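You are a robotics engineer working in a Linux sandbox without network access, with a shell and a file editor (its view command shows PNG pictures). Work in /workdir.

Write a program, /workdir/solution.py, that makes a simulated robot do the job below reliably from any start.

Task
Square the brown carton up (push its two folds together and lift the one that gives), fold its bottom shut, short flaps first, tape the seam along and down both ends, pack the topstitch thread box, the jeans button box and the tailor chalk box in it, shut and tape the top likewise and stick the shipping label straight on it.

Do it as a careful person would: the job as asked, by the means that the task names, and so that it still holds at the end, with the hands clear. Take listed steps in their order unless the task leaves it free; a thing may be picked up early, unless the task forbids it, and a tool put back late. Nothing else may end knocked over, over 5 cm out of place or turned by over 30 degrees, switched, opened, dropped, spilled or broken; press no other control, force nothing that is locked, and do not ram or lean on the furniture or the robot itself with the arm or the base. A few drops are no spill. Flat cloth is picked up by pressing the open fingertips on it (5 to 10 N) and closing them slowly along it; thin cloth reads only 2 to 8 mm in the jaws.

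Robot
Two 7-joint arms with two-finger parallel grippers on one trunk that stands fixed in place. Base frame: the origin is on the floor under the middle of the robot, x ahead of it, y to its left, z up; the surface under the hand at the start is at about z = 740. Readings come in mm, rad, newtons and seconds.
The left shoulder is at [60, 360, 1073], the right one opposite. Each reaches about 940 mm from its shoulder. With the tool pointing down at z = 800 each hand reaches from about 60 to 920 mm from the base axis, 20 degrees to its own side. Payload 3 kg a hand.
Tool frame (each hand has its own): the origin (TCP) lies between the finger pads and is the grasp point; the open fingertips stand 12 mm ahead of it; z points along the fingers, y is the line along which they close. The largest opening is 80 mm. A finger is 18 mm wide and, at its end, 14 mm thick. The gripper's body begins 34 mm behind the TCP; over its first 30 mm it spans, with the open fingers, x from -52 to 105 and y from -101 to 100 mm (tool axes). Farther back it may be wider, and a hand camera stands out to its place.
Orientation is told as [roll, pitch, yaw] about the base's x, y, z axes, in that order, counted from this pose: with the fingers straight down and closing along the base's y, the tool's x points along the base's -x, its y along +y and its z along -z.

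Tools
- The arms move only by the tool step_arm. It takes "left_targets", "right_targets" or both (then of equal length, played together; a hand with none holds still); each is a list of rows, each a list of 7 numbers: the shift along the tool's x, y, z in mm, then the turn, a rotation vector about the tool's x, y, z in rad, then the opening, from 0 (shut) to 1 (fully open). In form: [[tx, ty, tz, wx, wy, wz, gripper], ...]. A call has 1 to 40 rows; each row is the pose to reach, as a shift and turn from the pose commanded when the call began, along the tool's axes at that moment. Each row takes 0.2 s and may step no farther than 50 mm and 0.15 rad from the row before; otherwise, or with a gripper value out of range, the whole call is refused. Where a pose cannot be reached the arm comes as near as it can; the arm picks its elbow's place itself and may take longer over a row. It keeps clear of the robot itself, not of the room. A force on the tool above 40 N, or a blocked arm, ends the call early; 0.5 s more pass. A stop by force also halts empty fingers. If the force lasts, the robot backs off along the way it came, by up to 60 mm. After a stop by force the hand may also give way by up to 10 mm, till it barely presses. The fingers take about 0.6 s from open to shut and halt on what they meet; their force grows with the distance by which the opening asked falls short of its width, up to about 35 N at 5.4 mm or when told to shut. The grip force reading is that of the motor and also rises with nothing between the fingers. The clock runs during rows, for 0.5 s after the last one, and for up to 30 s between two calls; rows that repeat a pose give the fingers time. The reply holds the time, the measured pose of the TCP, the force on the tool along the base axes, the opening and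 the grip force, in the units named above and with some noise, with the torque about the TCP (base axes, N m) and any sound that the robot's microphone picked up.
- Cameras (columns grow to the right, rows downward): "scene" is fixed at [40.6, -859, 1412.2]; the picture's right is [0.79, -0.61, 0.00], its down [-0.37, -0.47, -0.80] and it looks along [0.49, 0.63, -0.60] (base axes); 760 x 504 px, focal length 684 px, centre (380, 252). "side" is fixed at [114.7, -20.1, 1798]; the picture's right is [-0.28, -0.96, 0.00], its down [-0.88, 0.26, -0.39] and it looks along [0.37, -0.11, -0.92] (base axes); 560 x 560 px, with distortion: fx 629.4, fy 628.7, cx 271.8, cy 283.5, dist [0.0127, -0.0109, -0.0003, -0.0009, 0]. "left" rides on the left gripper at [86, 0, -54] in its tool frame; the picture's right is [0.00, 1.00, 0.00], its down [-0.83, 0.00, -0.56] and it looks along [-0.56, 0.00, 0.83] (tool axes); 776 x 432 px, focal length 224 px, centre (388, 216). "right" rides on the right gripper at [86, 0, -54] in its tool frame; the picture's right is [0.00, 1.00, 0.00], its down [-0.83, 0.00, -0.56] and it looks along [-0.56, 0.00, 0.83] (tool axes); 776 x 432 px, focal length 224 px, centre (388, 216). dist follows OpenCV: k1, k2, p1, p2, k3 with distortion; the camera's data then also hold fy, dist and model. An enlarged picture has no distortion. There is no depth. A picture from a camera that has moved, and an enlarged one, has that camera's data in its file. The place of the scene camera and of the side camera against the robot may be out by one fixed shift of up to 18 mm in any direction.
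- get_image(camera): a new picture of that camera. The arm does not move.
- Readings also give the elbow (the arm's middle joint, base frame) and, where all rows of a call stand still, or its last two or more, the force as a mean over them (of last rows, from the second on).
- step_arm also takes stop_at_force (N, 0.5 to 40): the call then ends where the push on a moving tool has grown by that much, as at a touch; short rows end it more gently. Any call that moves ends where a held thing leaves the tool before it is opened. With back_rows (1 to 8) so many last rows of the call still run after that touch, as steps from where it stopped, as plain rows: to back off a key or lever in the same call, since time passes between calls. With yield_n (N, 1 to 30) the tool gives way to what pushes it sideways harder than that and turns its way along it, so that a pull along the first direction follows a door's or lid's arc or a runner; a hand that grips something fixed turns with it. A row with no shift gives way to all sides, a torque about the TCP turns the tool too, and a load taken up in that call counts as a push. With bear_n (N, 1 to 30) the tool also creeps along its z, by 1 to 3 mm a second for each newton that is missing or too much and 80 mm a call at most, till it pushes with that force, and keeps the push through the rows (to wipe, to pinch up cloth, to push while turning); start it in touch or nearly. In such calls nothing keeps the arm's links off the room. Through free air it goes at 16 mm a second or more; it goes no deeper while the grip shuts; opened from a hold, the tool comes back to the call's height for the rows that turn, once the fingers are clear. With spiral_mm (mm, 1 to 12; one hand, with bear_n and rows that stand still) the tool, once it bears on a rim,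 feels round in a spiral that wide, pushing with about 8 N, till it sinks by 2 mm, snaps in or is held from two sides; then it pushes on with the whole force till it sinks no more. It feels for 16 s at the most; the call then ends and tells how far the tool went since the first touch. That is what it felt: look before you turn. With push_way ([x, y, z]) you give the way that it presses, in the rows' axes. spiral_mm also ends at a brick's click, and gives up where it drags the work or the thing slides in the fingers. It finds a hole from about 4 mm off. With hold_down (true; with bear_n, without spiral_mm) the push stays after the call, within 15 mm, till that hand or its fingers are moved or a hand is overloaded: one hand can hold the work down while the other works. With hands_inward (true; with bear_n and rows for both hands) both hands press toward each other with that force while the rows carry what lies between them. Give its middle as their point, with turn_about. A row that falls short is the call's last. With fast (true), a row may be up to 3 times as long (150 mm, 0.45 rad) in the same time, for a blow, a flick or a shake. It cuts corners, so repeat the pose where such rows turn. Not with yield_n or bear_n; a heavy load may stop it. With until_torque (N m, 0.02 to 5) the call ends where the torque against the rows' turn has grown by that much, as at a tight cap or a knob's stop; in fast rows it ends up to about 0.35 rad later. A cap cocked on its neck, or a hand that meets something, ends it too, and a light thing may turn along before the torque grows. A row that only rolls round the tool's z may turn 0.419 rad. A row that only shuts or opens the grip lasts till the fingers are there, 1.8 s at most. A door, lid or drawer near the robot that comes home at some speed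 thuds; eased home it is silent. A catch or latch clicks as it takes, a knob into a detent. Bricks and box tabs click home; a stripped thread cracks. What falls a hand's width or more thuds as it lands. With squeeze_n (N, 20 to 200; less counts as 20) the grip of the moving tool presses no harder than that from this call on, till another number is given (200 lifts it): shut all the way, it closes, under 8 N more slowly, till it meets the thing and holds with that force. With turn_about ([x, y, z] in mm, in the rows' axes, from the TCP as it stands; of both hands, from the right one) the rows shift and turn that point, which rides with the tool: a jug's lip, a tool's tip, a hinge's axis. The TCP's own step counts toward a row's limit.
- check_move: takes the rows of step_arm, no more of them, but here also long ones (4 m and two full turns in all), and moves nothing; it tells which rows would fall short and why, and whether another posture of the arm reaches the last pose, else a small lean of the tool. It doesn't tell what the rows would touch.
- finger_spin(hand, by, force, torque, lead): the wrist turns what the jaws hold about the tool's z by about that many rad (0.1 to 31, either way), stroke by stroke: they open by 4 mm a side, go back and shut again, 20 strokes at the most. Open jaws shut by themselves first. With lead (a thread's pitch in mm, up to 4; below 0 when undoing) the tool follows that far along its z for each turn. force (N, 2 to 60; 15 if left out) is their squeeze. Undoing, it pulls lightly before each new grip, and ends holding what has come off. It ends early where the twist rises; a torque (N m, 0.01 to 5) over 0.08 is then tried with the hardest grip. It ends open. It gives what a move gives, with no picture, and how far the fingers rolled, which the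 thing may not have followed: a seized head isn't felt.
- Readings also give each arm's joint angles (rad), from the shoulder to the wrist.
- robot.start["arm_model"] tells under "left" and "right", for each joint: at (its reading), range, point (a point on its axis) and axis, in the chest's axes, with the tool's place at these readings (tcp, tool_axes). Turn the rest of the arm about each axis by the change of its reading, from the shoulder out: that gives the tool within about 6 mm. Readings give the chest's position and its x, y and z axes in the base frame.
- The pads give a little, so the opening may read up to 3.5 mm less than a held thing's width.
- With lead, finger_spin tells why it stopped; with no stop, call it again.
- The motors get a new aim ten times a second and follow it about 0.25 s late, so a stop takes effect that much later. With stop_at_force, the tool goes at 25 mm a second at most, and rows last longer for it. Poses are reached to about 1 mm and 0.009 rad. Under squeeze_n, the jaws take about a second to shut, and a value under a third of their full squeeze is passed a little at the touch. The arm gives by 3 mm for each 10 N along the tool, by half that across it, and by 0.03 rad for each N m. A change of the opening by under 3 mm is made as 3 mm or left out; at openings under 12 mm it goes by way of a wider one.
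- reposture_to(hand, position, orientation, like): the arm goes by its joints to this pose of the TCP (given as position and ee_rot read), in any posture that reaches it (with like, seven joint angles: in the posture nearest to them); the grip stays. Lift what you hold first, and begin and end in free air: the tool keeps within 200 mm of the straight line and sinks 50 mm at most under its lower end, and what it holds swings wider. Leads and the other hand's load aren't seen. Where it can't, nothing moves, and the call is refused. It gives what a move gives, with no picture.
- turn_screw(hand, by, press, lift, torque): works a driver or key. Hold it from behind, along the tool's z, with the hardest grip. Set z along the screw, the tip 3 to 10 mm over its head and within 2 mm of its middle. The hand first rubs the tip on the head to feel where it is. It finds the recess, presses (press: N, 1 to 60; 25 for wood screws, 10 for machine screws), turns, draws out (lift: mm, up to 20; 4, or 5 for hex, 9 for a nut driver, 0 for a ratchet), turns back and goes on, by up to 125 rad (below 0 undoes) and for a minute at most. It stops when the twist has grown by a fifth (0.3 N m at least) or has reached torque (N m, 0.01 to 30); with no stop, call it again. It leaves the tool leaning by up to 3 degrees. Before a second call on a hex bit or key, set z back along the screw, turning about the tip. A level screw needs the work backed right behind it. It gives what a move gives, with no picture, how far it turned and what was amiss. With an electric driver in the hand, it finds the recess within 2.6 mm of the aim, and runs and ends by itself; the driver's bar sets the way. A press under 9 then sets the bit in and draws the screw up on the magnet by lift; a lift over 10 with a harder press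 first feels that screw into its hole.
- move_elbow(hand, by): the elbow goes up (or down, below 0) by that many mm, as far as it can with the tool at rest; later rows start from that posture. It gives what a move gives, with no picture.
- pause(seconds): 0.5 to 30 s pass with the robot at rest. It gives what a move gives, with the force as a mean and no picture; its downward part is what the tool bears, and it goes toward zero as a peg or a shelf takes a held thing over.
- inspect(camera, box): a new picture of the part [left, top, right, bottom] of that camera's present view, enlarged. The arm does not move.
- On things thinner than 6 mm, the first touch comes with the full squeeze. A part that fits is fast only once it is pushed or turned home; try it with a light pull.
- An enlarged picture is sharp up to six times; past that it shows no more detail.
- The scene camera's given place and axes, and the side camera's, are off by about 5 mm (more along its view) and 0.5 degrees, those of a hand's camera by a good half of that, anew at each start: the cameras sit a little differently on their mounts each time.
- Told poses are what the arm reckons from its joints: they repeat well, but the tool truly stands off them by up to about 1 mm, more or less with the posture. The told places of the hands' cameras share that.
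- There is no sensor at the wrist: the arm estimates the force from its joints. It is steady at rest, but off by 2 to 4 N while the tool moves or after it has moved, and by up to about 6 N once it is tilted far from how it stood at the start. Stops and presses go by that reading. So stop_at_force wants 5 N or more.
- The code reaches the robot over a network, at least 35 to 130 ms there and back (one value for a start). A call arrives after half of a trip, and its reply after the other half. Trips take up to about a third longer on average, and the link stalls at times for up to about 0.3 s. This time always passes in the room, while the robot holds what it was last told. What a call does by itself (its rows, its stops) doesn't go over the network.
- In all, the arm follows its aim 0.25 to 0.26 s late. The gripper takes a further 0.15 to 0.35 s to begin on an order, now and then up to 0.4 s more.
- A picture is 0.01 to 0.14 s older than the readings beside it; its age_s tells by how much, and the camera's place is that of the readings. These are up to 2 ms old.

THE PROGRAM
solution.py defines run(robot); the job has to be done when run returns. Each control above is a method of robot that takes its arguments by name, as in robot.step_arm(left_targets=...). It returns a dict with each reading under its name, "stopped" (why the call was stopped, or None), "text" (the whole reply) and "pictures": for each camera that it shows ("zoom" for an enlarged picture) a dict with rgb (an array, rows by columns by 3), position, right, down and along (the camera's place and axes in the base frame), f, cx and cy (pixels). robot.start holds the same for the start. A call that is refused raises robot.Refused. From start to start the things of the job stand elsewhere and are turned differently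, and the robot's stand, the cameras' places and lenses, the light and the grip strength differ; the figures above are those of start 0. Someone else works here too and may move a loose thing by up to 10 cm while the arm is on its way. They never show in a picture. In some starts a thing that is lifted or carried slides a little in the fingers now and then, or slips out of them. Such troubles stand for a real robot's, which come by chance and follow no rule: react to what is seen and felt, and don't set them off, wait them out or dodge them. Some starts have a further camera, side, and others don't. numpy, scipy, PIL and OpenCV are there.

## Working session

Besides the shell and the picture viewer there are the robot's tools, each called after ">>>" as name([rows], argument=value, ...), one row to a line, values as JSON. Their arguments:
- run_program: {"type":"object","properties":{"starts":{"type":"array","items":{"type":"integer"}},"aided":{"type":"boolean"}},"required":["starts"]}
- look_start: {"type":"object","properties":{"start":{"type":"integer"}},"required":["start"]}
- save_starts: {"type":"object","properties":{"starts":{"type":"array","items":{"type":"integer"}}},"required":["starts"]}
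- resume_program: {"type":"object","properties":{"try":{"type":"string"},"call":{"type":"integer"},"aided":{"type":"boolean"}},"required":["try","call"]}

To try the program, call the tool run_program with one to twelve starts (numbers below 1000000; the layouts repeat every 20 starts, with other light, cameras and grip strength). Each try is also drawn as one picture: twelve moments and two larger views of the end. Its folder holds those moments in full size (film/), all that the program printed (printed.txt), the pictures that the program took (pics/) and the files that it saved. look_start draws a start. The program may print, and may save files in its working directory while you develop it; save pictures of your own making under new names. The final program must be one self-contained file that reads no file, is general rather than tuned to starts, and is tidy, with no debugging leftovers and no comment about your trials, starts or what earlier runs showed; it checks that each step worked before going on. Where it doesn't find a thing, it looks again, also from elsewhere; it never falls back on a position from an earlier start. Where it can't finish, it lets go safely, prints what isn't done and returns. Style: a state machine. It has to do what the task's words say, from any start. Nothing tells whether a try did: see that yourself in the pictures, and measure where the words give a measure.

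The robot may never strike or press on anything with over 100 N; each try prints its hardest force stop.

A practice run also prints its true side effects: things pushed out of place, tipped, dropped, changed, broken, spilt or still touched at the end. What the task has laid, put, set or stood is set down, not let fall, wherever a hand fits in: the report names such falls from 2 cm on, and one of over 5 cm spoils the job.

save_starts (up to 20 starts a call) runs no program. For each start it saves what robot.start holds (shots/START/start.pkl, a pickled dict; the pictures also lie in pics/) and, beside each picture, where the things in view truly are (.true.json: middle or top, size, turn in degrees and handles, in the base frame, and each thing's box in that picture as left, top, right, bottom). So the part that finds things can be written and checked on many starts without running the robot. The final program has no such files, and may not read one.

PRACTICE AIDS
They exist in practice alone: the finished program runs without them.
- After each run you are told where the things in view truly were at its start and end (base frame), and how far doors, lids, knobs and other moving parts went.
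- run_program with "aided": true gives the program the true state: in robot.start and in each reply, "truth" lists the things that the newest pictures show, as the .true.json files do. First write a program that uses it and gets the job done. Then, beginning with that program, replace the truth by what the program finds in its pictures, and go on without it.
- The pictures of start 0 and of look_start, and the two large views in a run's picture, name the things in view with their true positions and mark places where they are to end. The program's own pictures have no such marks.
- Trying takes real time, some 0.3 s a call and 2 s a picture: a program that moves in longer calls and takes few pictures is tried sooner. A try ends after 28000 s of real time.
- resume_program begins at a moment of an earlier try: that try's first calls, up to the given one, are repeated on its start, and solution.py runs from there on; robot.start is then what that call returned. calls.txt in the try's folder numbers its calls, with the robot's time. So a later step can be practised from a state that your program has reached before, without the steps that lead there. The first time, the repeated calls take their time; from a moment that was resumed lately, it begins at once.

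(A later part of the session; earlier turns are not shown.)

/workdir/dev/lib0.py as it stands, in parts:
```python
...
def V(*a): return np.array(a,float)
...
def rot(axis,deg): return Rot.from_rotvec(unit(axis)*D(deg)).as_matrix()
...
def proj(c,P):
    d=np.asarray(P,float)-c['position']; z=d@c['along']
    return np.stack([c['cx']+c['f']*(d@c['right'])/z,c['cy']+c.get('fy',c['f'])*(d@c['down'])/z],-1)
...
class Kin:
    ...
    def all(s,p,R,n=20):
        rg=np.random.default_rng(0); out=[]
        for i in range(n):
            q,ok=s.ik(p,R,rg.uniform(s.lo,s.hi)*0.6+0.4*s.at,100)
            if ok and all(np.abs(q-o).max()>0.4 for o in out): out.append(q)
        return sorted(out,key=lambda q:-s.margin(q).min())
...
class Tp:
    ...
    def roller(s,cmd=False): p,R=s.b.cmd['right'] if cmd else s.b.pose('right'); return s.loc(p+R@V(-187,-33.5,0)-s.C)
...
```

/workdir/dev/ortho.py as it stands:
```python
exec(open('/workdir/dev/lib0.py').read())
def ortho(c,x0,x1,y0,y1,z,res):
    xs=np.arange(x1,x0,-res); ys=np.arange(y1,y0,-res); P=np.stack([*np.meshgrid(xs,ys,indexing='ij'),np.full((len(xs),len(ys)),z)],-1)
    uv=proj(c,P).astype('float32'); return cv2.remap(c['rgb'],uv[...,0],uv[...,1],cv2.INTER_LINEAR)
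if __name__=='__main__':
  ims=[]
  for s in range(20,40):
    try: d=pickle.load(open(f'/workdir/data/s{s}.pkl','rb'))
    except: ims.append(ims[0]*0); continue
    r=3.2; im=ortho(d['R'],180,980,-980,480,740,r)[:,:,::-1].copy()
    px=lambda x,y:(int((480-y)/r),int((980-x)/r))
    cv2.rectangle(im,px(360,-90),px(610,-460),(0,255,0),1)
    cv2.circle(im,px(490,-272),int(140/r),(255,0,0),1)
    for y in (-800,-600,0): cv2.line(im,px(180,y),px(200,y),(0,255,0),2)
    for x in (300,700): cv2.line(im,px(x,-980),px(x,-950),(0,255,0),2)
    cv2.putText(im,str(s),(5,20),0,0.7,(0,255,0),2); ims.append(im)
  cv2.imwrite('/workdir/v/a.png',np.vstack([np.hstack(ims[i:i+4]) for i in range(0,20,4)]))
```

```bash
cd /workdir; cat > dev/t2.py <<'E'
exec(open('/workdir/dev/ortho.py').read().split("if __name__")[0])
def col(c,P):
    uv=proj(c,P).astype('float32')[None]; return np.median(cv2.remap(c['rgb'],uv[...,0],uv[...,1],cv2.INTER_LINEAR)[0],0)
def ch(v): v=np.log(v+8.); return V(v[0]-v[1],v[1]-v[2])
for s in range(20,40):
    try: d=pickle.load(open(f'data/s{s}.pkl','rb'))
    except: continue
    T=d['truth']; L=d['L']; tab=np.median(ortho(L,450,640,-450,200,740,5).reshape(-1,3),0); o=f'{s} tab {tab} '
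    f=lambda v:'(%4.2f %5.2f)'%tuple(ch(v)-ch(tab))
    o+='(%.2f %.2f)'%tuple(ch(tab))
    c=T['brown carton']; u=rot(Z,c['yaw'])@X; o+=' card'+f(col(L,[np.array(c['centre'])+u*k+Z*8 for k in range(-80,240,20)]))
    for n in ('topstitch thread box','tailor chalk box','jeans button box'):
        t=T[n]; R=rot(Z,t['yaw']); sz=np.array(t['size'])/2
        o+=' '+n.split()[1][:2]+f(col(L,[t['centre']+R@V(k*(sz[0]-3),j,sz[2]) for k in (-1,1) for j in range(-15,16,5)]))
    t=T['shipping label']; v=col(L,[np.array(t['centre'])+V(i,j,0) for i in range(-25,26,10) for j in range(-25,26,10)]); o+=' wh'+f(v)+'%d'%v[1]
    t=T['red tape gun']; R=rot(Z,t['yaw']); o+=' red'+f(col(L,[t['centre']+R@V(k,-15.5,10) for k in range(-130,-50,10)]))+' roll'+f(col(L,[t['centre']+R@V(34+44*np.cos(k),10.5+44*np.sin(k),24) for k in range(12)]))
    print(o)
print({k:v for k,v in d['carton'].items() if k not in('rgb','truth','pose')}); print({k:v for k,v in d['R'].items() if k not in('rgb','truth','pose')})
ims=[]
for s in (27,33,38):
    d=pickle.load(open(f'data/s{s}.pkl','rb')); g=d['truth']['red tape gun']['centre']
    ims.append(np.hstack([cv2.resize(d['gun']['rgb'],None,fx=1,fy=1),d['thread']['rgb']]))
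cv2.imwrite('v/a.png',np.vstack(ims)[:,:,::-1])
E
python3 dev/t2.py
```

```text
20 tab [158. 127.  91.] (0.21 0.31) card(0.08  0.11) th(0.04 -0.07) ch(-0.18  0.17) bu(-0.18 -0.35) wh(-0.21 -0.30)252 red(-0.21 -0.31) roll(0.88  0.16)
21 tab [156. 117.  80.] (0.27 0.35) card(0.06  0.12) th(0.10 -0.06) ch(-0.21  0.08) bu(-0.28 -0.59) wh(-0.26 -0.34)233 red(-0.27 -0.35) roll(0.29  0.52)
22 tab [138. 106.  69.] (0.25 0.39) card(0.05  0.07) th(0.22 -0.10) ch(-0.13  0.02) bu(-0.27 -0.59) wh(-0.21 -0.36)239 red(-0.25 -0.39) roll(-0.25 -0.39)
23 tab [183. 145.  99.] (0.22 0.36) card(-0.01  0.10) th(0.26  0.16) ch(-0.14  0.06) bu(-0.34 -0.62) wh(-0.22 -0.32)243 red(-0.22 -0.36) roll(0.35  0.53)
24 tab [159. 121.  86.] (0.26 0.32) card(0.06  0.11) th(0.20  0.03) ch(-0.21  0.10) bu(-0.30 -0.52) wh(-0.23 -0.30)223 red(-0.26 -0.32) roll(0.33  0.60)
25 tab [167. 127.  82.] (0.26 0.41) card(0.07  0.13) th(-0.16 -0.27) ch(-0.17 -0.16) bu(-0.20 -0.38) wh(-0.26 -0.39)255 red(-0.26 -0.41) roll(0.19  0.46)
26 tab [153. 116.  75.] (0.26 0.40) card(0.03  0.12) th(0.34  0.13) ch(-0.15  0.35) bu(-0.26 -0.50) wh(-0.27 -0.38)247 red(-0.26 -0.40) roll(0.23  0.61)
27 tab [145. 109.  72.] (0.27 0.38) card(0.03  0.08) th(0.28  0.05) ch(-0.19  0.23) bu(-0.25 -0.59) wh(-0.26 -0.35)235 red(-0.27 -0.38) roll(-0.27 -0.38)
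28 tab [188.5 149.   97. ] (0.22 0.40) card(0.05  0.12) th(0.19  0.06) ch(-0.17 -0.11) bu(-0.21 -0.68) wh(-0.23 -0.40)255 red(-0.22 -0.40) roll(0.11  0.75)
29 tab [107.  82.  54.] (0.25 0.37) card(0.06  0.13) th(0.41  0.17) ch(-0.13  0.53) bu(-0.23 -0.52) wh(-0.25 -0.35)195 red(-0.25 -0.37) roll(-0.25 -0.37)
30 tab [157. 122.  90.] (0.24 0.28) card(0.06  0.09) th(0.43  0.23) ch(-0.05  0.40) bu(-0.42 -0.79) wh(-0.23 -0.30)222 red(0.98 -0.20) roll(0.25  0.43)
31 tab [159. 128.  81.] (0.21 0.42) card(0.08  0.06) th(0.22 -0.13) ch(-0.12 -0.19) bu(-0.32 -0.79) wh(-0.18 -0.36)229 red(0.84 -0.20) roll(0.36  0.53)
32 tab [104.  84.  61.] (0.20 0.29) card(0.06  0.10) th(0.54  0.15) ch(-0.05  0.32) bu(-0.26 -0.49) wh(-0.19 -0.26)218 red(-0.20 -0.29) roll(0.35  0.61)
33 tab [124. 103.  74.] (0.17 0.30) card(0.05  0.12) th(0.18 -0.08) ch(-0.12  0.12) bu(-0.26 -0.50) wh(-0.18 -0.29)235 red(-0.17 -0.30) roll(0.24  0.47)
34 tab [163. 117.  71.] (0.31 0.46) card(0.04  0.07) th(0.03 -0.13) ch(-0.14  0.25) bu(-0.23 -0.35) wh(-0.29 -0.38)236 red(0.88 -0.23) roll(0.09  0.25)
35 tab [167. 135.  94.] (0.20 0.34) card(0.08  0.14) th(0.30  0.26) ch(-0.13  0.37) bu(-0.27 -0.64) wh(-0.20 -0.33)254 red(-0.20 -0.34) roll(0.20  0.57)
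36 tab [177. 138.  94.] (0.24 0.36) card(0.08  0.12) th(0.40  0.05) ch(-0.16  0.18) bu(-0.31 -0.63) wh(-0.22 -0.31)243 red(1.17 -0.07) roll(0.34  0.59)
38 tab [177.  145.5 104. ] (0.19 0.32) card(-0.02  0.11) th(0.42  0.10) ch(-0.19  0.03) bu(-0.24 -0.48) wh(-0.19 -0.28)238 red(-0.19 -0.32) roll(0.51  0.50)
39 tab [134. 109.  84.] (0.19 0.24) card(0.06  0.12) th(0.36  0.15) ch(-0.13  0.21) bu(-0.22 -0.42) wh(-0.20 -0.25)252 red(-0.19 -0.24) roll(-0.19 -0.24)
{'position': array([ 314.3, -300.9, 1183.1]), 'right': array([-0.,  1., -0.]), 'down': array([0.8, 0. , 0.6]), 'along': array([ 0.6,  0. , -0.8]), 'f': 418.1, 'cx': 417.8, 'cy': 337.0, 'age_s': 0.029}
{'position': array([ 314.4, -300.9, 1183.1]), 'right': array([-0.,  1., -0.]), 'down': array([0.8, 0. , 0.6]), 'along': array([ 0.6,  0. , -0.8]), 'f': 224.5, 'cx': 388.0, 'cy': 216.0, 'age_s': 0.019}
```

View /workdir/v/a.png

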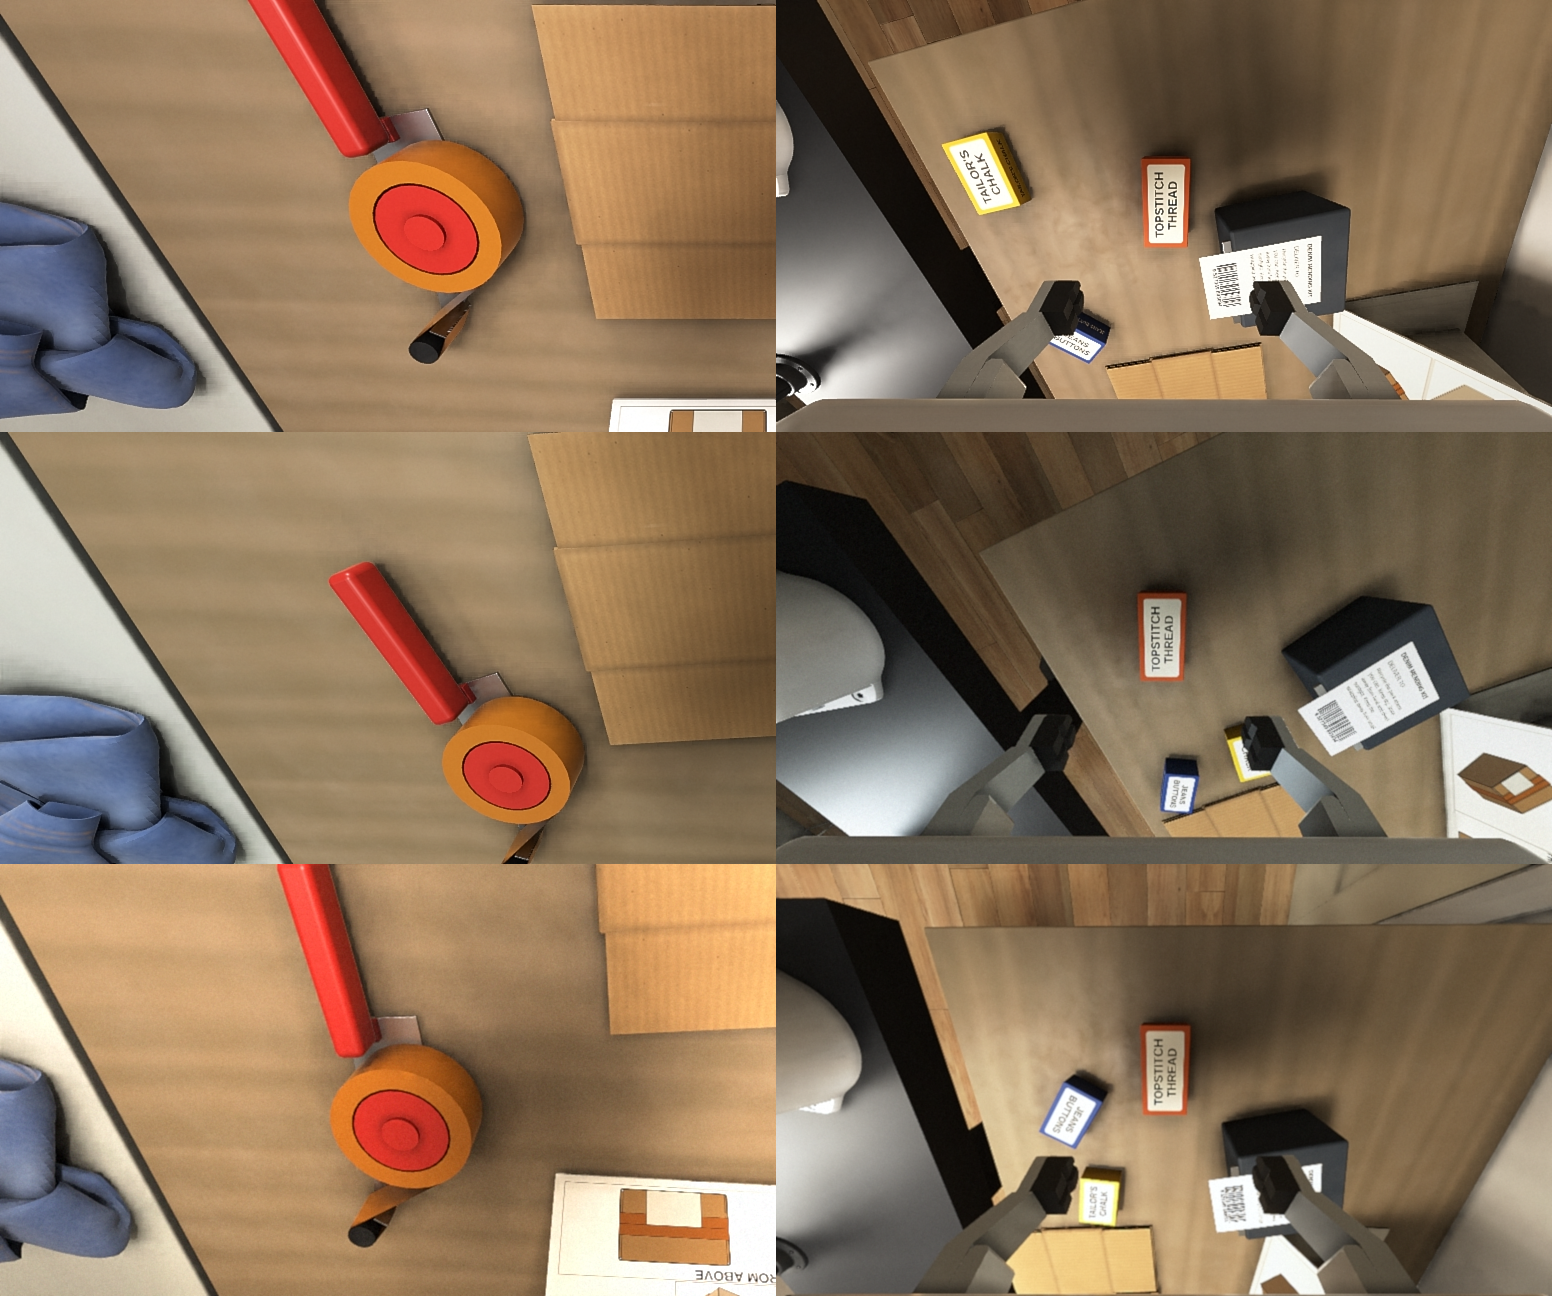

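```bash
cd /workdir; cat > dev/t3.py <<'E'
exec(open('/workdir/dev/lib0.py').read())
def loc(c,t,z,hx,hy,res,x0=0):
    R=rot(Z,t['yaw']); a,b=np.meshgrid(np.arange(-hx,hx,res)+x0,np.arange(hy,-hy,-res)); P=np.stack([a,b,0*a],-1)@R.T+V(*t['centre'][:2],z)
    uv=proj(c,P).astype('float32'); im=cv2.remap(c['rgb'],uv[...,0],uv[...,1],cv2.INTER_CUBIC)
    for k in range(-300,300,10):
        u=int((k-x0+hx)/res); v=int((hy-k)/res); l=14 if k%50==0 else 5
        cv2.line(im,(u,0),(u,l),(0,255,0)); cv2.line(im,(0,v),(l,v),(0,255,0))
    cv2.drawMarker(im,(int((hx-x0)/res),int(hy/res)),(0,255,0)); return im
d=pickle.load(open('data/s27.pkl','rb')); T=d['truth']; g=T['red tape gun']
r1=np.hstack([loc(d[k],g,793,170,80,0.4) for k in('gun','gun2')])
r2=np.hstack([loc(d[k],T[n],T[n]['foot_top_z'][1],68,50,0.4) for k,n in(('thread','topstitch thread box'),('chalk','tailor chalk box'),('button','jeans button box'))]+[np.zeros((250,680,3),'uint8')])
r3=np.hstack([loc(d[k],T['label feeder'],815,85,100,0.4) for k in('label','L','R','thread')])
r4=np.hstack([loc(d[k],T['brown carton'],751,212.5,150,0.5,75) for k in('carton','L')])
cv2.imwrite('v/a.png',np.vstack([r1,r2,r3,r4])[:,:,::-1])
E
python3 dev/t3.py
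```

```text
(no output)
```

View /workdir/v/a.png

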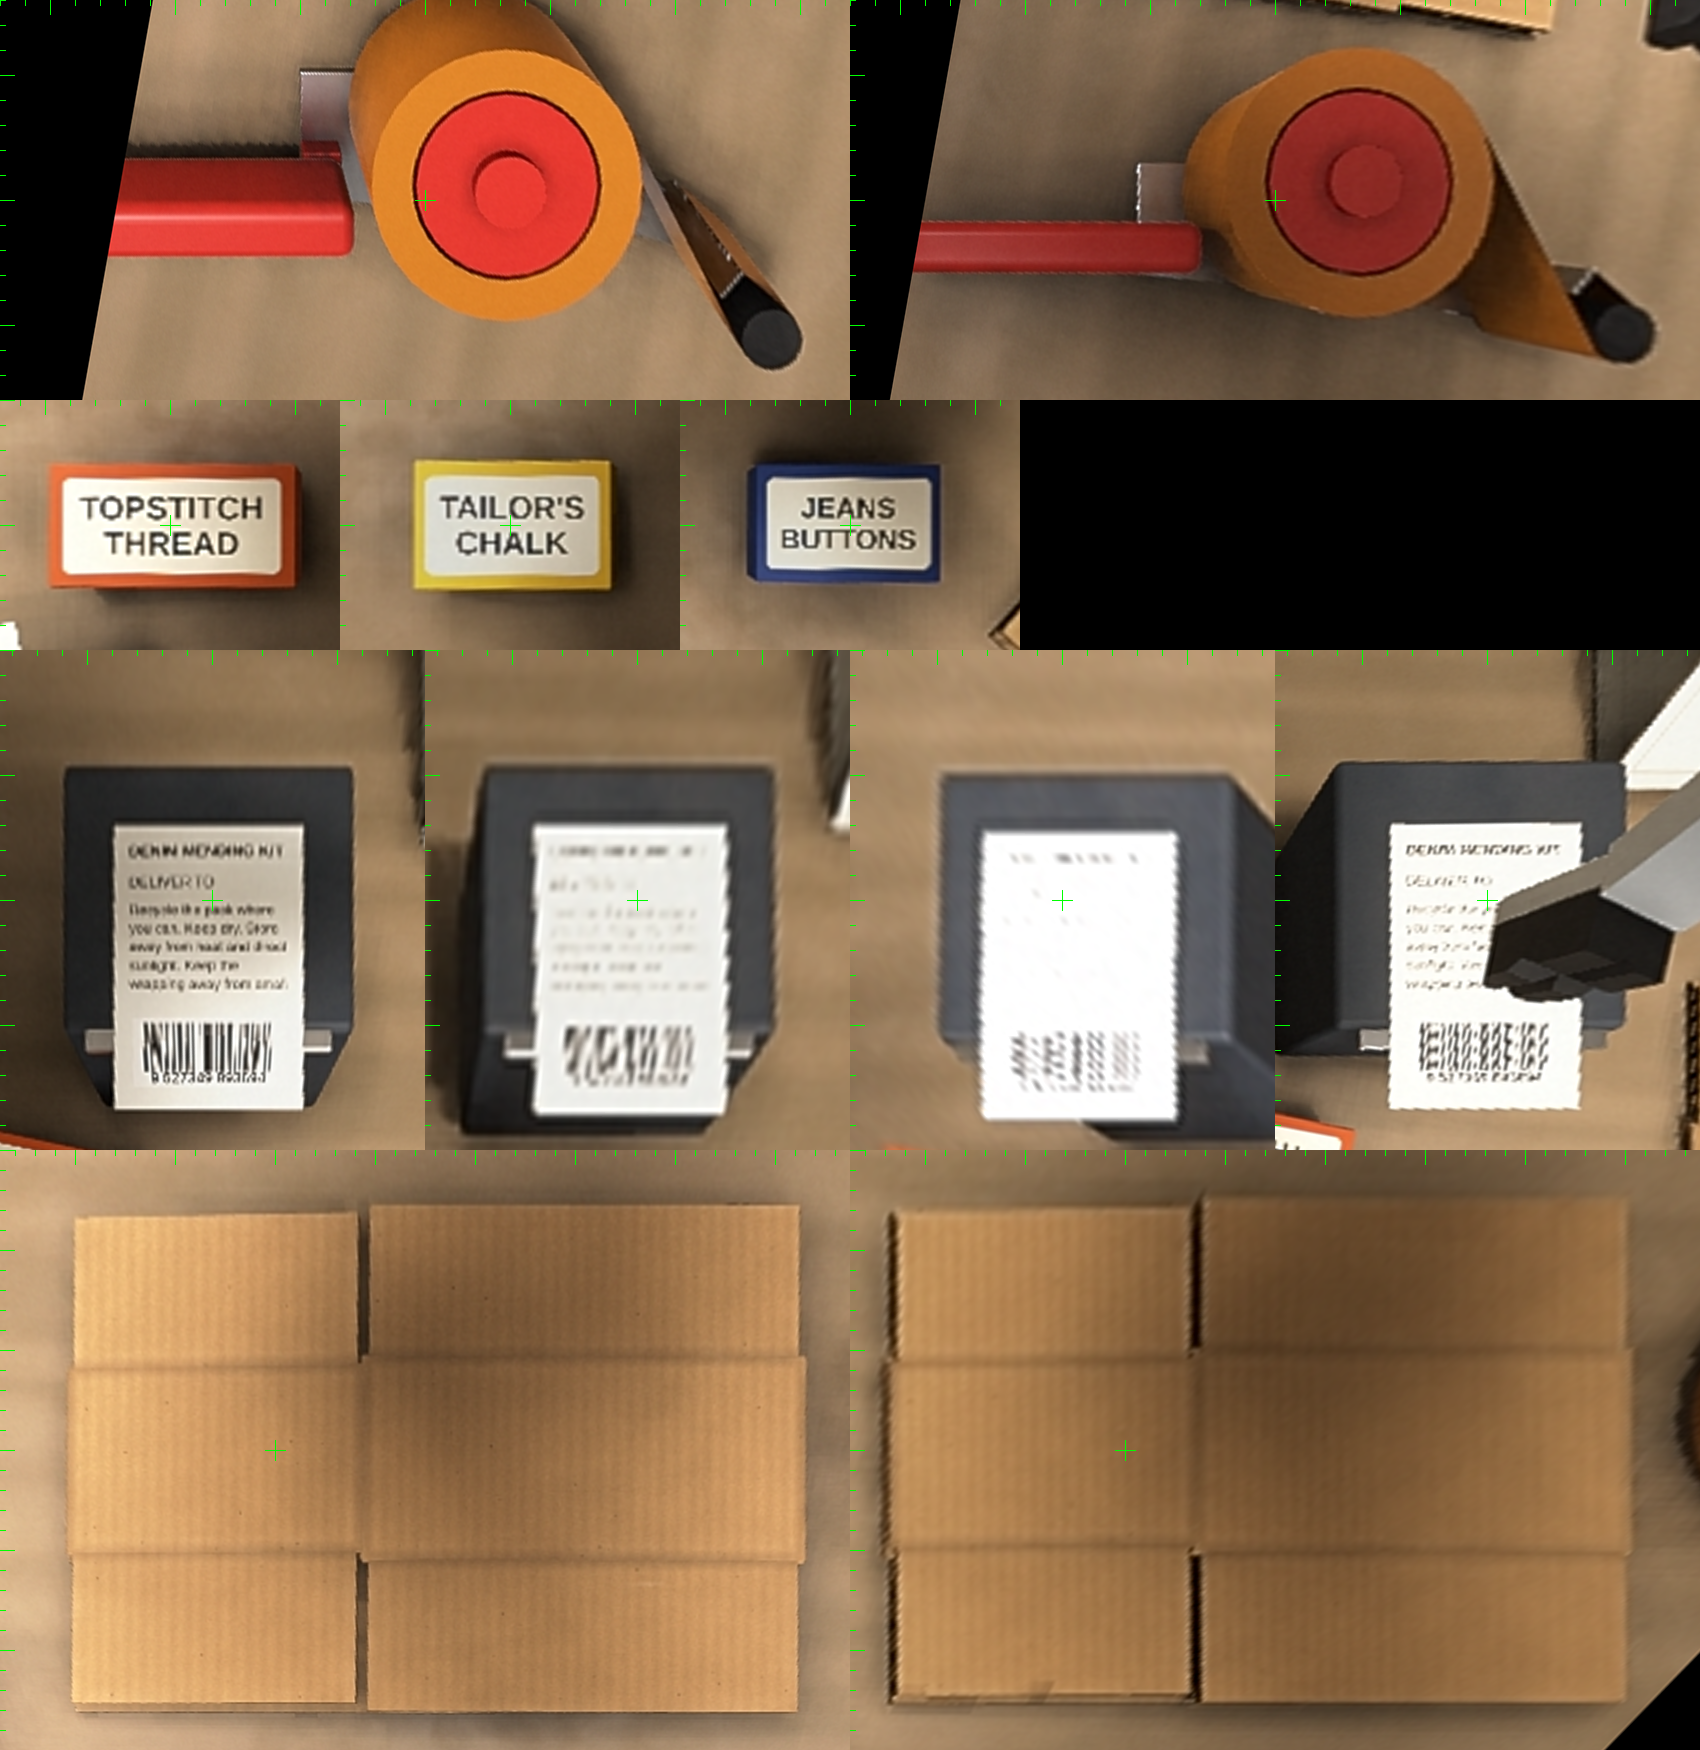

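```bash
mkdir -p /workdir/src; cd /workdir/src; cat > a_geom.py <<'E'
"""Sets up, packs, tapes and labels a carton with two arms.

Lengths are in mm and angles in degrees. Heights called h are counted from the table top.
"""
from collections import namedtuple
from itertools import product

import cv2
import numpy as np
from scipy.optimize import least_squares
from scipy.spatial.transform import Rotation

X, Y, Z = np.eye(3)
HANDS = ("left", "right")
SIDE = {"left": 1, "right": -1}

TABLE_Z, TABLE_DEPTH, TABLE_WIDTH = 740.0, 700.0, 1200.0
LENGTH, WIDTH, FLAP = 223.0, 154.0, 76.0    # the carton, between the middles of its walls
LONG_HINGE, SHORT_HINGE = 51.0, 47.0        # from half the height of the walls
LABEL_SIZE, FEEDER_HEIGHT = (114.0, 76.0), 75.0

Good = namedtuple("Good", "size colour")    # colour: log(red / green), log(green / blue)
GOODS = {"topstitch thread box": Good((100.0, 50.0, 34.0), (0.85, 0.65)),
         "tailor chalk box": Good((80.0, 52.0, 24.0), (0.12, 1.1)),
         "jeans button box": Good((75.0, 48.0, 30.0), (-0.4, -0.6))}


class Setback(Exception):
    """A step did not work."""


# ---------------------------------------------------------------- geometry

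def vec(*values):
    return np.array(values, float)


def norm(v):
    return np.linalg.norm(v, axis=-1)


def unit(v):
    v = np.asarray(v, float)
    return v / norm(v)[..., None]


def sin(angle):
    return np.sin(np.radians(angle))


def cos(angle):
    return np.cos(np.radians(angle))


def wrap(angle, period=360, about=0):
    """The angle, changed by whole periods so as to lie nearest to `about`."""
    return about + (angle - about + period / 2) % period - period / 2


def rot(axis, angle):
    return Rotation.from_rotvec(unit(axis) * np.radians(angle)).as_matrix()


def rotvec(R):
    return Rotation.from_matrix(R).as_rotvec()


def down(yaw):
    """Tool axes with the fingers straight down; the camera looks toward `yaw`."""
    return rot(Z, yaw) @ np.diag([-1.0, 1.0, -1.0])


def frame(fingers, closing):
    """Tool axes from the way the fingers point and the line along which they close."""
    z = unit(fingers)
    y = unit(closing - z * (closing @ z))
    return np.column_stack([np.cross(y, z), y, z])


def grid(*axes):
    return np.stack(np.meshgrid(*axes, indexing="ij"), -1).reshape(-1, len(axes))


def span(low, high, step):
    return np.linspace(low, high, int(np.ceil(abs(high - low) / step)) + 1)


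class Place(namedtuple("Place", "x y yaw")):
    """A frame on the table top: x along the thing, y to the left of that, z up."""

    @property
    def axes(self):
        c, s = cos(self.yaw), sin(self.yaw)
        return np.array([[c, -s, 0], [s, c, 0], [0, 0, 1]])

    def world(self, points):
        return np.asarray(points, float) @ self.axes.T + (self.x, self.y, TABLE_Z)

    def local(self, points):
        return (np.asarray(points, float) - (self.x, self.y, TABLE_Z)) @ self.axes

    def moved(self, along=0, across=0, turn=0):
        return Place(*self.world((along, across, 0))[:2], self.yaw + turn)

    def facing(self, yaw, period=180):
        """The same place of a symmetric thing, told with the yaw nearest to this one."""
        return Place(self.x, self.y, wrap(self.yaw, period, yaw))

    def toward(self, other, part):
        return Place(*(np.add(self, part * np.subtract(other, self))))

    def distance(self, other):
        return np.hypot(self.x - other.x, self.y - other.y)

    def near(self, other, distance, angle):
        return self.distance(other) < distance and abs(wrap(self.yaw - other.yaw)) < angle
E
cat > b_vision.py <<'E'


# ---------------------------------------------------------------- pictures

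class View:
    """A picture of a hand camera. `mount` corrects the camera's told place: shift, then turn, in its own axes."""

    def __init__(self, picture, mount):
        self.picture = picture
        self.log = cv2.GaussianBlur(np.log(picture["rgb"].astype(np.float32) + 8), (0, 0), 0.7)
        self.set_mount(mount)

    def set_mount(self, mount):
        told = np.column_stack([self.picture[k] for k in ("right", "down", "along")])
        self.eye = self.picture["position"] + told @ mount[:3]
        self.axes = told @ Rotation.from_rotvec(np.radians(mount[3:])).as_matrix()

    def project(self, points):
        c = (points - self.eye) @ self.axes
        return c[..., :2] / np.maximum(c[..., 2:], 1) * self.picture["f"] + (self.picture["cx"], self.picture["cy"])

    def scale(self, points):
        """Pixels for each mm."""
        return self.picture["f"] / np.maximum((points - self.eye) @ self.axes[:, 2], 1)

    def shows(self, points):
        """Which points lie in the picture and clear of the camera's own fingers."""
        pixels = self.project(points)
        slope = (pixels[..., 1] - self.picture["cy"]) / self.picture["f"]
        return (pixels > 3).all(-1) & (pixels < np.subtract(self.log.shape[1::-1], 4)).all(-1) & (slope < 0.27)

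    def sample(self, pixels):
        """Log colours at an array of pixels."""
        flat = pixels.reshape(len(pixels), -1, 2).astype(np.float32)
        values = cv2.remap(self.log, flat[..., 0], flat[..., 1], cv2.INTER_LINEAR, borderMode=cv2.BORDER_REPLICATE)
        return values.reshape(*pixels.shape[:-1], 3)


class Plan:
    """A view redrawn as seen from straight above, true to scale at one height. Rows run along x."""

    def __init__(self, view, xs, ys, h, step):
        self.xs, self.ys, self.step = np.arange(*xs, step), np.arange(*ys, step), step
        points = grid(self.xs, self.ys, [TABLE_Z + h]).reshape(len(self.xs), len(self.ys), 3)
        self.log, self.valid = view.sample(view.project(points)), view.shows(points)
        self.chroma = -np.diff(self.log, axis=-1)

    def like(self, colour, spread):
        return np.exp(-0.5 * (norm(self.chroma - colour) / spread) ** 2)

    def white(self):
        return self.like((0.01, 0.03), 0.14)

    def above_surroundings(self, values, radius, amount):
        """From 0 to 1: whether the values lie below or above those around them."""
        values = values.astype(np.float32)
        return 0.5 + 0.5 * np.tanh((values - cv2.GaussianBlur(values, (0, 0), radius / self.step)) / amount)

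    def match(self, layers, yaws):
        """The place at which a pattern fits best, and its score.

        A layer is a map from 0 to 1 and the points of the pattern at which it should be high; the worst layer counts.
        """
        layers = [(np.where(self.valid, values, 0.3).astype(np.float32), points) for values, points in layers]
        half = int(max(norm(points).max() for _, points in layers) / self.step) + 2
        best = (0.0, None)
        for yaw in yaws:
            scores = []
            for values, points in layers:
                cells = np.rint(points @ rot(Z, yaw)[:2, :2].T / self.step).astype(int) + half
                kernel = np.zeros((2 * half + 1,) * 2, np.float32)
                np.add.at(kernel, tuple(cells.T), 1 / len(cells))
                scores.append(cv2.filter2D(values, -1, kernel, borderType=cv2.BORDER_CONSTANT))
            score = 0.8 * np.min(scores, 0) + 0.2 * np.mean(scores, 0)
            i, j = np.unravel_index(score.argmax(), score.shape)
            if score[i, j] > best[0]:
                best = (float(score[i, j]), Place(self.xs[i], self.ys[j], yaw))
        return best


def patch(x0, x1, y0, y1):
    return grid(span(x0, x1, 2.5), span(y0, y1, 2.5))


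def outline(length, width):
    x, y = length / 2, width / 2
    return np.vstack([patch(-x, x, -y, -y), patch(-x, x, y, y), patch(-x, -x, -y, y), patch(x, x, -y, y)])


def circle(x, y, radius, count=24):
    angles = np.arange(count) * 360 / count
    return np.column_stack([x + radius * cos(angles), y + radius * sin(angles)])


# ---------------------------------------------------------------- fitting wire models

Shape = namedtuple("Shape", "edges faces")      # edges: pairs of points; faces: parallelograms that hide what is behind
Fit = namedtuple("Fit", "place extras score matches")


def loop(corners):
    corners = np.asarray(corners, float)
    return list(np.stack([corners, np.roll(corners, -1, 0)], 1))


def rectangle(x0, x1, y0, y1, h):
    return np.array([(x0, y0, h), (x1, y0, h), (x1, y1, h), (x0, y1, h)], float)


def ring(x, y, radius, h):
    return loop([(*point, h) for point in circle(x, y, radius)])


def unhidden(points, eye, faces):
    """Which points can be seen from the eye past the faces."""
    free = np.ones(len(points), bool)
    rays = points - eye
    for corner, a, _, b in faces:
        sides = np.array([a - corner, b - corner])
        normal = np.cross(*sides)
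        part = (corner - eye) @ normal / (rays @ normal + 1e-9)
        inside = (eye + part[:, None] * rays - corner) @ np.linalg.pinv(sides)
        free &= ~((part > 0) & ((1 - part) * norm(rays) > 4) & (inside > 0.005).all(1) & (inside < 0.995).all(1))
    return free


class Wire:
    """Points along the edges of a model that one view can see. Its values are x, y, yaw and the model's extras."""

    def __init__(self, view, model, values, spacing=5):
        self.view, self.model = view, model
        shape = model(*values[3:])
        counts = [max(1, int(norm(b - a) / spacing)) for a, b in shape.edges]
        self.edge = np.repeat(np.arange(len(counts)), counts)
        self.part = np.concatenate([(np.arange(n) + 0.5) / n for n in counts])[:, None]
        place = Place(*values[:3])
        points = self.local(values)[0]
        seen = view.shows(place.world(points)) & unhidden(points, place.local(view.eye), shape.faces)
        self.edge, self.part, self.share = self.edge[seen], self.part[seen], seen.mean()

    def local(self, values):
        a, b = np.array(self.model(*values[3:]).edges)[self.edge].transpose(1, 0, 2)
        return a + self.part * (b - a), unit(b - a)

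    def pixels(self, values):
        return self.view.project(Place(*values[:3]).world(self.local(values)[0]))

    def probe(self, values, reach):
        """Looks across each edge. Gives pixels, normals, pixels per mm, offsets in mm and the strength of edges there."""
        points, ways = self.local(values)
        place = Place(*values[:3])
        pixels = self.view.project(place.world(points))
        along = unit(self.view.project(place.world(points + ways)) - pixels + 1e-9)
        normals = along[:, ::-1] * (1, -1)
        scale = self.view.scale(place.world(points))
        offsets = span(-reach, reach, 0.25)
        shift = offsets[None, :, None] * (scale[:, None] * normals)[:, None]
        step = sum(self.view.sample(pixels[:, None] + shift + (k * along + normals)[:, None])
                   - self.view.sample(pixels[:, None] + shift + (k * along - normals)[:, None]) for k in (-2, 0, 2)) / 3
        size = norm(step) + 2 * norm(np.diff(step, axis=-1))
        width = 2 * int(4 / scale.mean()) + 3
        peaks = size >= cv2.dilate(size, np.ones((1, width), np.uint8))
        peaks[:, [0, -1]] = False
        return pixels, normals, scale, offsets, peaks * size ** 2 / (size ** 2 + 0.12 ** 2)


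def fit(view, model, guess, spread, blurs=(4, 2.5, 1.5, 1, 0.7)):
    """Draws a wire model onto the edges in a view. `spread` tells how far each value may be from the guess."""
    guess, spread = np.array(guess, float), np.array(spread, float)
    values = guess.copy()
    for blur in blurs:
        wire = Wire(view, model, values)
        if len(wire.edge) < 12:
            return Fit(Place(*guess[:3]), guess[3:], 0.0, None)
        pixels, normals, scale, offsets, strength = wire.probe(values, 3 * blur)
        slopes = np.column_stack([((wire.pixels(values + 0.1 * e) - pixels) * normals).sum(1) * 10 / scale
                                  for e in np.eye(len(values))])
        change = np.zeros(len(values))
        for _ in range(6):
            pull = strength * np.exp(-0.5 * ((offsets - (slopes @ change)[:, None]) / blur) ** 2)
            total = pull.sum(1)
            aims, weights = pull @ offsets / (total + 1e-9), total / (total + 0.3)
            weighted = slopes.T * weights / (4 * blur ** 2)
            change = np.linalg.solve(weighted @ slopes + np.diag(spread ** -2),
                                     weighted @ aims + (guess - values) / spread ** 2)
        values += change
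    score = np.mean((strength * (abs(offsets - (slopes @ change)[:, None]) < 1.6)).max(1)) * min(1, len(wire.edge) / 30)
    matches = (wire, pixels + (aims * scale)[:, None] * normals, normals * (weights / scale)[:, None])
    return Fit(Place(*values[:3]), values[3:], float(score), matches)


def calibrate(sightings, mounts):
    """Corrects the cameras' mounts so that each thing, seen from several sides, is at one place.

    A sighting is the hand, the thing's name and its fit.
    """
    places = {name: found.place for _, name, found in sightings}
    names = list(places)

    def errors(values):
        both = dict(zip(HANDS, values[:12].reshape(2, 6)))
        parts = [values[:12] / np.tile((2, 2, 2, 0.25, 0.25, 0.25), 2)]
        for hand, name, found in sightings:
            wire, pixels, normals = found.matches
            wire.view.set_mount(both[hand])
            x, y, yaw = values[12:].reshape(-1, 3)[names.index(name)]
            now = wire.pixels((x, y, wrap(yaw, 180, found.place.yaw), *found.extras))
            parts.append(((now - pixels) * normals).sum(1))
        return np.concatenate(parts)

    start = np.concatenate([mounts[hand] for hand in HANDS] + [places[name] for name in names])
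    values = least_squares(errors, start, loss="soft_l1", max_nfev=25).x
    return dict(zip(HANDS, values[:12].reshape(2, 6)))


# ---------------------------------------------------------------- the things of the job

def good_model(name):
    length, width, height = GOODS[name].size
    top = rectangle(-length / 2, length / 2, -width / 2, width / 2, height)
    paper = rectangle(5.7 - length / 2, length / 2 - 5.7, 5.7 - width / 2, width / 2 - 5.7, height)
    return lambda: Shape(loop(top) + loop(paper), [])


def label_model():
    """The label on its feeder; x points from the free edge of the label over the feeder."""
    x, y = np.divide(LABEL_SIZE, 2)
    return Shape(loop(rectangle(-x, x, -y, y, FEEDER_HEIGHT)), [])


def gun_model():
    """The tape gun on its side; x points from the handle to the roller."""
    handle = rectangle(-150, -21, -26, -5, 43)
    return Shape(ring(34, 10.5, 36.5, 53.5) + ring(34, 10.5, 54, 53) + ring(139, -49, 12, 55) + loop(handle), [])


def flat_model():
    """The flat carton about the middle of its lower long wall; x points across the folds, to the long upper panel."""
    edges = []
    for s in (-1, 1):
        edges += [((-107, s * 123, 7), (36, s * 123, 12)), ((42, s * 127, 12), (257, s * 127, 12))]
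        edges += [((x, s * 52, h), (x, s * 123, h)) for x, h in ((-107, 7), (36, 12), (42, 12), (257, 12))]
    edges += [((x, -46, h), (x, 46, h)) for x, h in ((-110, 7), (260, 12))]
    return Shape(list(np.array(edges, float)), [])


def refine(view, model, score, place, least):
    if score < least:
        return None
    found = fit(view, model, place, (10, 10, 6))
    return found if found.score > 0.4 else None


def find_good(view, name, xs, ys, h=0):
    (length, width, height), colour = GOODS[name]
    plan = Plan(view, xs, ys, h + height, 2)
    shade = np.clip((plan.chroma - (0.1, 0.15)) @ unit(np.subtract(colour, (0.1, 0.15))) / 0.45, 0, 1)
    hue = np.exp(-0.5 * (norm(unit(plan.chroma + 1e-6) - unit(colour)) / 0.3) ** 2)
    layers = [(plan.white(), outline(length - 19, width - 19)), (shade * hue, outline(length - 5, width - 5))]
    return refine(view, good_model(name), *plan.match(layers, range(0, 180, 5)), 0.4)


def find_label(view, xs, ys):
    plan = Plan(view, xs, ys, FEEDER_HEIGHT, 2.5)
    length, width = LABEL_SIZE
    bright = plan.above_surroundings(plan.log[..., 1], 30, 0.3)
    rim = np.vstack([patch(-20, 75, -52, -45), patch(-20, 75, 45, 52), patch(64, 75, -45, 45)])
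    layers = [(plan.white() * bright, outline(length - 9, width - 9)), (1 - bright, rim),
              (plan.like((-0.05, -0.1), 0.2), rim)]
    return refine(view, label_model, *plan.match(layers, range(0, 360, 5)), 0.45)


def find_gun(view, xs, ys):
    plan = Plan(view, xs, ys, 50, 3)
    red = np.clip((plan.chroma @ (1, -0.6) - 0.35) / 0.3, 0, 1)
    orange = np.clip((plan.chroma @ (0.5, 1) - 0.55) / 0.3, 0, 1) * (1 - red)
    layers = [(red, circle(34, 10.5, 28)), (orange, circle(34, 10.5, 46)), (red, patch(-135, -35, -19, -12))]
    return refine(view, gun_model, *plan.match(layers, range(0, 360, 4)), 0.45)


def find_flat(view, xs, ys):
    plan = Plan(view, xs, ys, 10, 3)
    card = plan.above_surroundings(plan.chroma.sum(-1) + 0.25 * plan.log[..., 1], 9, 0.03)
    dark = 1 - plan.above_surroundings(plan.log[..., 1], 9, 0.15)
    slots = np.vstack([patch(-37, -35, -118, -58), patch(-37, -35, 58, 118)])
    layers = [(card, outline(354, 240)), (1 - card, outline(380, 264))]
    score, place = plan.match(layers, range(0, 180, 2))
    if place is None:
        return None
    fits = [refine(view, flat_model, score, place.moved(turn=turn).moved(-75), 0.55) for turn in (0, 180)]
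    return max(filter(None, fits), key=lambda found: found.score, default=None)


def find_leaflet(view, xs, ys):
    """The middle of the foot of the instruction card that stands at the back of the table, or None."""
    plan = Plan(view, xs, ys, 5, 4)
    white = plan.white() * plan.above_surroundings(plan.log[..., 1], 40, 0.2)
    ends = np.vstack([patch(2, 8, -245, -225), patch(2, 8, 225, 245)])
    layers = [(white, patch(4, 9, -205, 205)), (1 - white, patch(-14, -6, -205, 205)), (1 - white, ends)]
    score, place = plan.match(layers, range(-24, 25, 2))
    return place if score > 0.5 else None


def last_line(plan, axis):
    """Where the last long straight edge crosses this axis of the plan, or None."""
    steps = norm(np.gradient(cv2.GaussianBlur(plan.log, (0, 0), 1), axis=axis))
    steps = np.moveaxis(np.where(plan.valid, steps, np.nan), axis, 0)
    strength = np.array([np.nanpercentile(row, 30) if np.isfinite(row).mean() > 0.4 else 0 for row in steps])
    peaks = [i for i in range(1, len(steps) - 1) if strength[i] == strength[i - 1:i + 2].max() and strength[i] > 0.03]
    return (plan.xs, plan.ys)[axis][peaks[-1]] if peaks else None


def find_table(view):
    """The x of the table's front edge and the y of its right edge, or None."""
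    front = last_line(Plan(view, (120, 560), (-620, 220), 0, 3), 0)
    right = front and last_line(Plan(view, (front + 20, front + 330), (-1050, -560), 0, 3), 1)
    return (front, right) if right else None
E
cd ..; cat > dev/tv.py <<'E'
import pickle,sys,time
for f in ('a_geom','b_vision'): exec(open(f'/workdir/src/{f}.py').read())
np.set_printoptions(precision=1,suppress=True,linewidth=170)
M0=np.zeros(6)
def err(f,t,dy=0,per=360):
    if f is None: return 'NONE'.ljust(22)
    return '%5.1f %5.1f %5.1f s%.2f'%(f.place.x-t['centre'][0],f.place.y-t['centre'][1],wrap(f.place.yaw-t['yaw']-dy,per),f.score)
def draw(view,model,vals,im=None,col=(0,255,0)):
    im=view.picture['rgb'].copy() if im is None else im
    for u,v in Wire(view,model,np.array(vals,float),3).pixels(np.array(vals,float)): cv2.circle(im,(int(u*16),int(v*16)),10,col,-1,cv2.LINE_AA,4)
    return im
def mont(ims,c,name='a'):
    ims=list(ims)
    while len(ims)%c: ims.append(ims[0]*0)
    cv2.imwrite(f'/workdir/v/{name}.png',np.vstack([np.hstack(ims[i:i+c]) for i in range(0,len(ims),c)])[:,:,::-1])
def data():
    for s in range(20,40):
        if s!=37: yield s,pickle.load(open(f'/workdir/data/s{s}.pkl','rb'))
E
cat > dev/t4.py <<'E'
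exec(open('/workdir/dev/tv.py').read())
for s,d in data():
    T=d['truth']; V={k:View(p,M0) for k,p in d.items() if k!='truth'}; t0=time.time()
    tb=find_table(V['R']); lf=find_leaflet(V['R'],(500,1050),(-700,400))
    print(s,tb,lf and np.array(lf),'| flat',err(find_flat(V['R'],(100,850),(-650,250)),T['brown carton']),'| gun',err(find_gun(V['R'],(250,950),(-950,-250)),T['red tape gun']),'| lab',err(find_label(V['L'],(350,1000),(-250,450)),T['shipping label'],90))
    print('    ',' | '.join(err(find_good(V['L'],n,(200,800),(-200,500)),T[n],0,180) for n in GOODS),'%.1fs'%(time.time()-t0))
E
python3 dev/t4.py
```

```text
20 (np.int64(540), np.int64(-885)) [ 756 -384    4] | flat  -2.2  -2.6  -0.4 s0.75 | gun   0.6  -5.3   0.2 s0.71 | lab  -3.5   4.5  -0.1 s0.79
      -0.1   3.3   0.2 s0.93 |  -5.1  11.2   0.2 s0.71 |  -2.2   7.2  -0.2 s0.69 3.6s
21 (np.int64(297), np.int64(-834)) [ 704 -224    0] | flat   2.2  -4.3   0.5 s0.87 | gun   1.1  -1.2  -9.5 s0.53 | lab  -4.0   2.9  -0.7 s0.50
       1.4   1.6  -0.1 s0.66 |  -0.8   1.7  -0.2 s0.81 |   0.0   3.8  -0.0 s0.74 3.5s
22 (np.int64(294), np.int64(-678)) [ 764 -300    0] | flat  -1.2   0.5   0.6 s0.78 | gun  -1.8   9.6  -7.1 s0.51 | lab  -4.6   3.4   0.2 s0.46
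       0.6   6.4   0.1 s0.64 |   0.4  -0.6  -0.6 s0.55 |  -2.3   2.7   1.2 s0.59 3.6s
23 (np.int64(438), np.int64(-729)) [ 768 -148    0] | flat   0.7   0.4  -0.2 s0.84 | gun   0.6   3.4  -4.4 s0.52 | lab  -2.8   2.3   1.5 s0.62
      -1.5   1.0   0.1 s0.85 |  -4.1   2.3   0.6 s0.61 |  -1.6   3.9   0.8 s0.73 3.6s
24 (np.int64(348), np.int64(-924)) [ 816 -384    0] | flat   6.0  -0.3   0.2 s0.67 | gun   5.0   8.5  -9.5 s0.57 | lab NONE                  
       4.1   3.0   1.3 s0.46 |   3.0   2.2  -0.1 s0.81 |   3.7  -4.3  -0.5 s0.75 3.5s
25 (np.int64(243), np.int64(-822)) [ 700 -280   -8] | flat  -1.8   2.3  -0.4 s0.90 | gun   0.5   3.8   0.2 s0.71 | lab  -5.8  -1.2   0.2 s0.50
      -5.2  -2.6   0.4 s0.99 |  -5.7  -2.0  -0.4 s0.84 |  -1.6  -2.9   1.2 s0.73 3.5s
26 (np.int64(243), np.int64(-774)) [ 716 -268    0] | flat  -5.5  -1.6   0.6 s0.81 | gun  -1.5  -0.4   1.1 s0.59 | lab  -7.2   2.7   0.1 s0.54
      -3.5   0.3  -0.2 s0.74 |  -2.7  -0.9   0.0 s0.80 |  -2.6   2.3   0.1 s0.87 3.5s
27 (np.int64(243), np.int64(-636)) [ 712 -260    0] | flat  -3.4  -4.8  -0.4 s0.87 | gun  -3.3   0.5  -7.5 s0.57 | lab  -3.6   2.8  -0.0 s0.78
      -0.5   2.2   0.1 s0.89 |   0.3   0.6  -0.1 s0.87 |   1.0   3.3   0.0 s0.94 3.6s
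28 (np.int64(288), np.int64(-585)) [ 736 -300   -8] | flat  -4.4   1.3   0.1 s0.90 | gun  -4.7   6.2  -6.7 s0.57 | lab  -6.0  -2.7   0.5 s0.51
      -3.1  -5.4   0.4 s0.52 |  -1.6  -5.6  -0.5 s0.74 |  -1.4  -4.1  -0.1 s0.77 3.7s
29 (np.int64(345), np.int64(-717)) [ 812 -380    2] | flat  -2.6  -4.2   0.1 s0.72 | gun  -1.4   7.5 -12.0 s0.46 | lab  -4.3  -2.6  -0.6 s0.99
      -2.1  -0.6  -0.3 s0.63 |   0.0  -1.1  -0.3 s0.86 |  -1.9  -3.3   0.1 s0.84 3.6s
30 (np.int64(342), np.int64(-777)) [ 760 -120   10] | flat  -1.5  -0.3  -0.4 s0.92 | gun   1.0  -0.3   0.6 s0.80 | lab  -1.1   0.1   0.1 s0.96
       0.9  -0.1   0.2 s0.96 |  -1.8  -3.9   0.6 s0.78 |   2.2   0.5   0.2 s0.86 3.5s
31 (np.int64(246), np.int64(-735)) [ 720 -160   -2] | flat  -0.2  -8.0   0.1 s0.85 | gun   2.5  -2.8  -3.7 s0.51 | lab  -2.5   4.4   0.0 s0.50
       4.6   7.0   0.2 s0.49 |   2.3   3.2  -1.0 s0.59 |   3.2   4.9   0.4 s0.48 3.6s
32 (np.int64(291), np.int64(-567)) [ 744 -124    0] | flat  -3.3  -2.1  -0.4 s0.59 | gun  -5.6   4.1  -5.8 s0.60 | lab  -3.2  -2.5   0.6 s0.50
       1.1  -6.7  -0.5 s0.45 |  -3.6  -1.5  -0.4 s0.75 |   2.8  -2.3  -2.7 s0.57 3.6s
33 (np.int64(300), np.int64(-822)) [ 768 -244    2] | flat   4.7  -7.7   0.2 s0.41 | gun  -0.1   7.5  -6.1 s0.53 | lab  -2.2  -5.5  -2.1 s0.54
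       1.4  -4.7  -0.4 s0.81 |  -1.0  -3.9   0.2 s0.74 |  -0.4  -3.0  -0.4 s0.63 3.6s
34 (np.int64(441), np.int64(-594)) None | flat -11.2  -6.2  -0.4 s0.65 | gun -12.1   4.8  -6.7 s0.49 | lab NONE                  
     NONE                   |  -3.5  -4.2  -3.6 s0.52 |  -7.0  -0.3  -1.0 s0.95 3.7s
35 (np.int64(294), np.int64(-831)) [ 772 -212    0] | flat  -0.5  -5.3   0.0 s0.65 | gun   1.0   2.0  -7.4 s0.54 | lab  -4.3   1.8  -0.1 s0.99
      -0.4   0.2  -0.0 s0.93 |  -3.1  -2.4  -0.0 s0.81 | -10.8   1.4  -0.9 s0.60 4.0s
36 (np.int64(339), np.int64(-771)) None | flat  -5.6   3.8  -0.4 s0.80 | gun  -5.2   9.3  -5.6 s0.49 | lab  14.1  -3.7 175.4 s0.43
       3.2   0.5   7.5 s0.43 |   2.5  -3.3  -0.5 s0.81 |  -1.4  -1.3  -0.2 s0.84 4.0s
38 None [ 632 -136   -4] | flat  -3.5  -1.6  -0.3 s0.90 | gun  -2.7  -2.9   0.4 s0.78 | lab  -2.0   1.1   0.4 s0.40
       3.1   1.7   0.2 s0.48 |   2.4   4.4   0.1 s0.78 |  -1.8  -2.8   0.2 s0.92 3.7s
39 (np.int64(294), np.int64(-873)) [ 712 -208   10] | flat   0.5  -0.1   0.6 s0.69 | gun  -2.9   8.3 -10.9 s0.51 | lab  -3.1   0.5   0.1 s0.97
      -1.3   0.2  -0.3 s0.78 |  -1.2   1.0  -0.9 s0.80 |  -1.6   0.8   0.2 s0.81 3.9s
```

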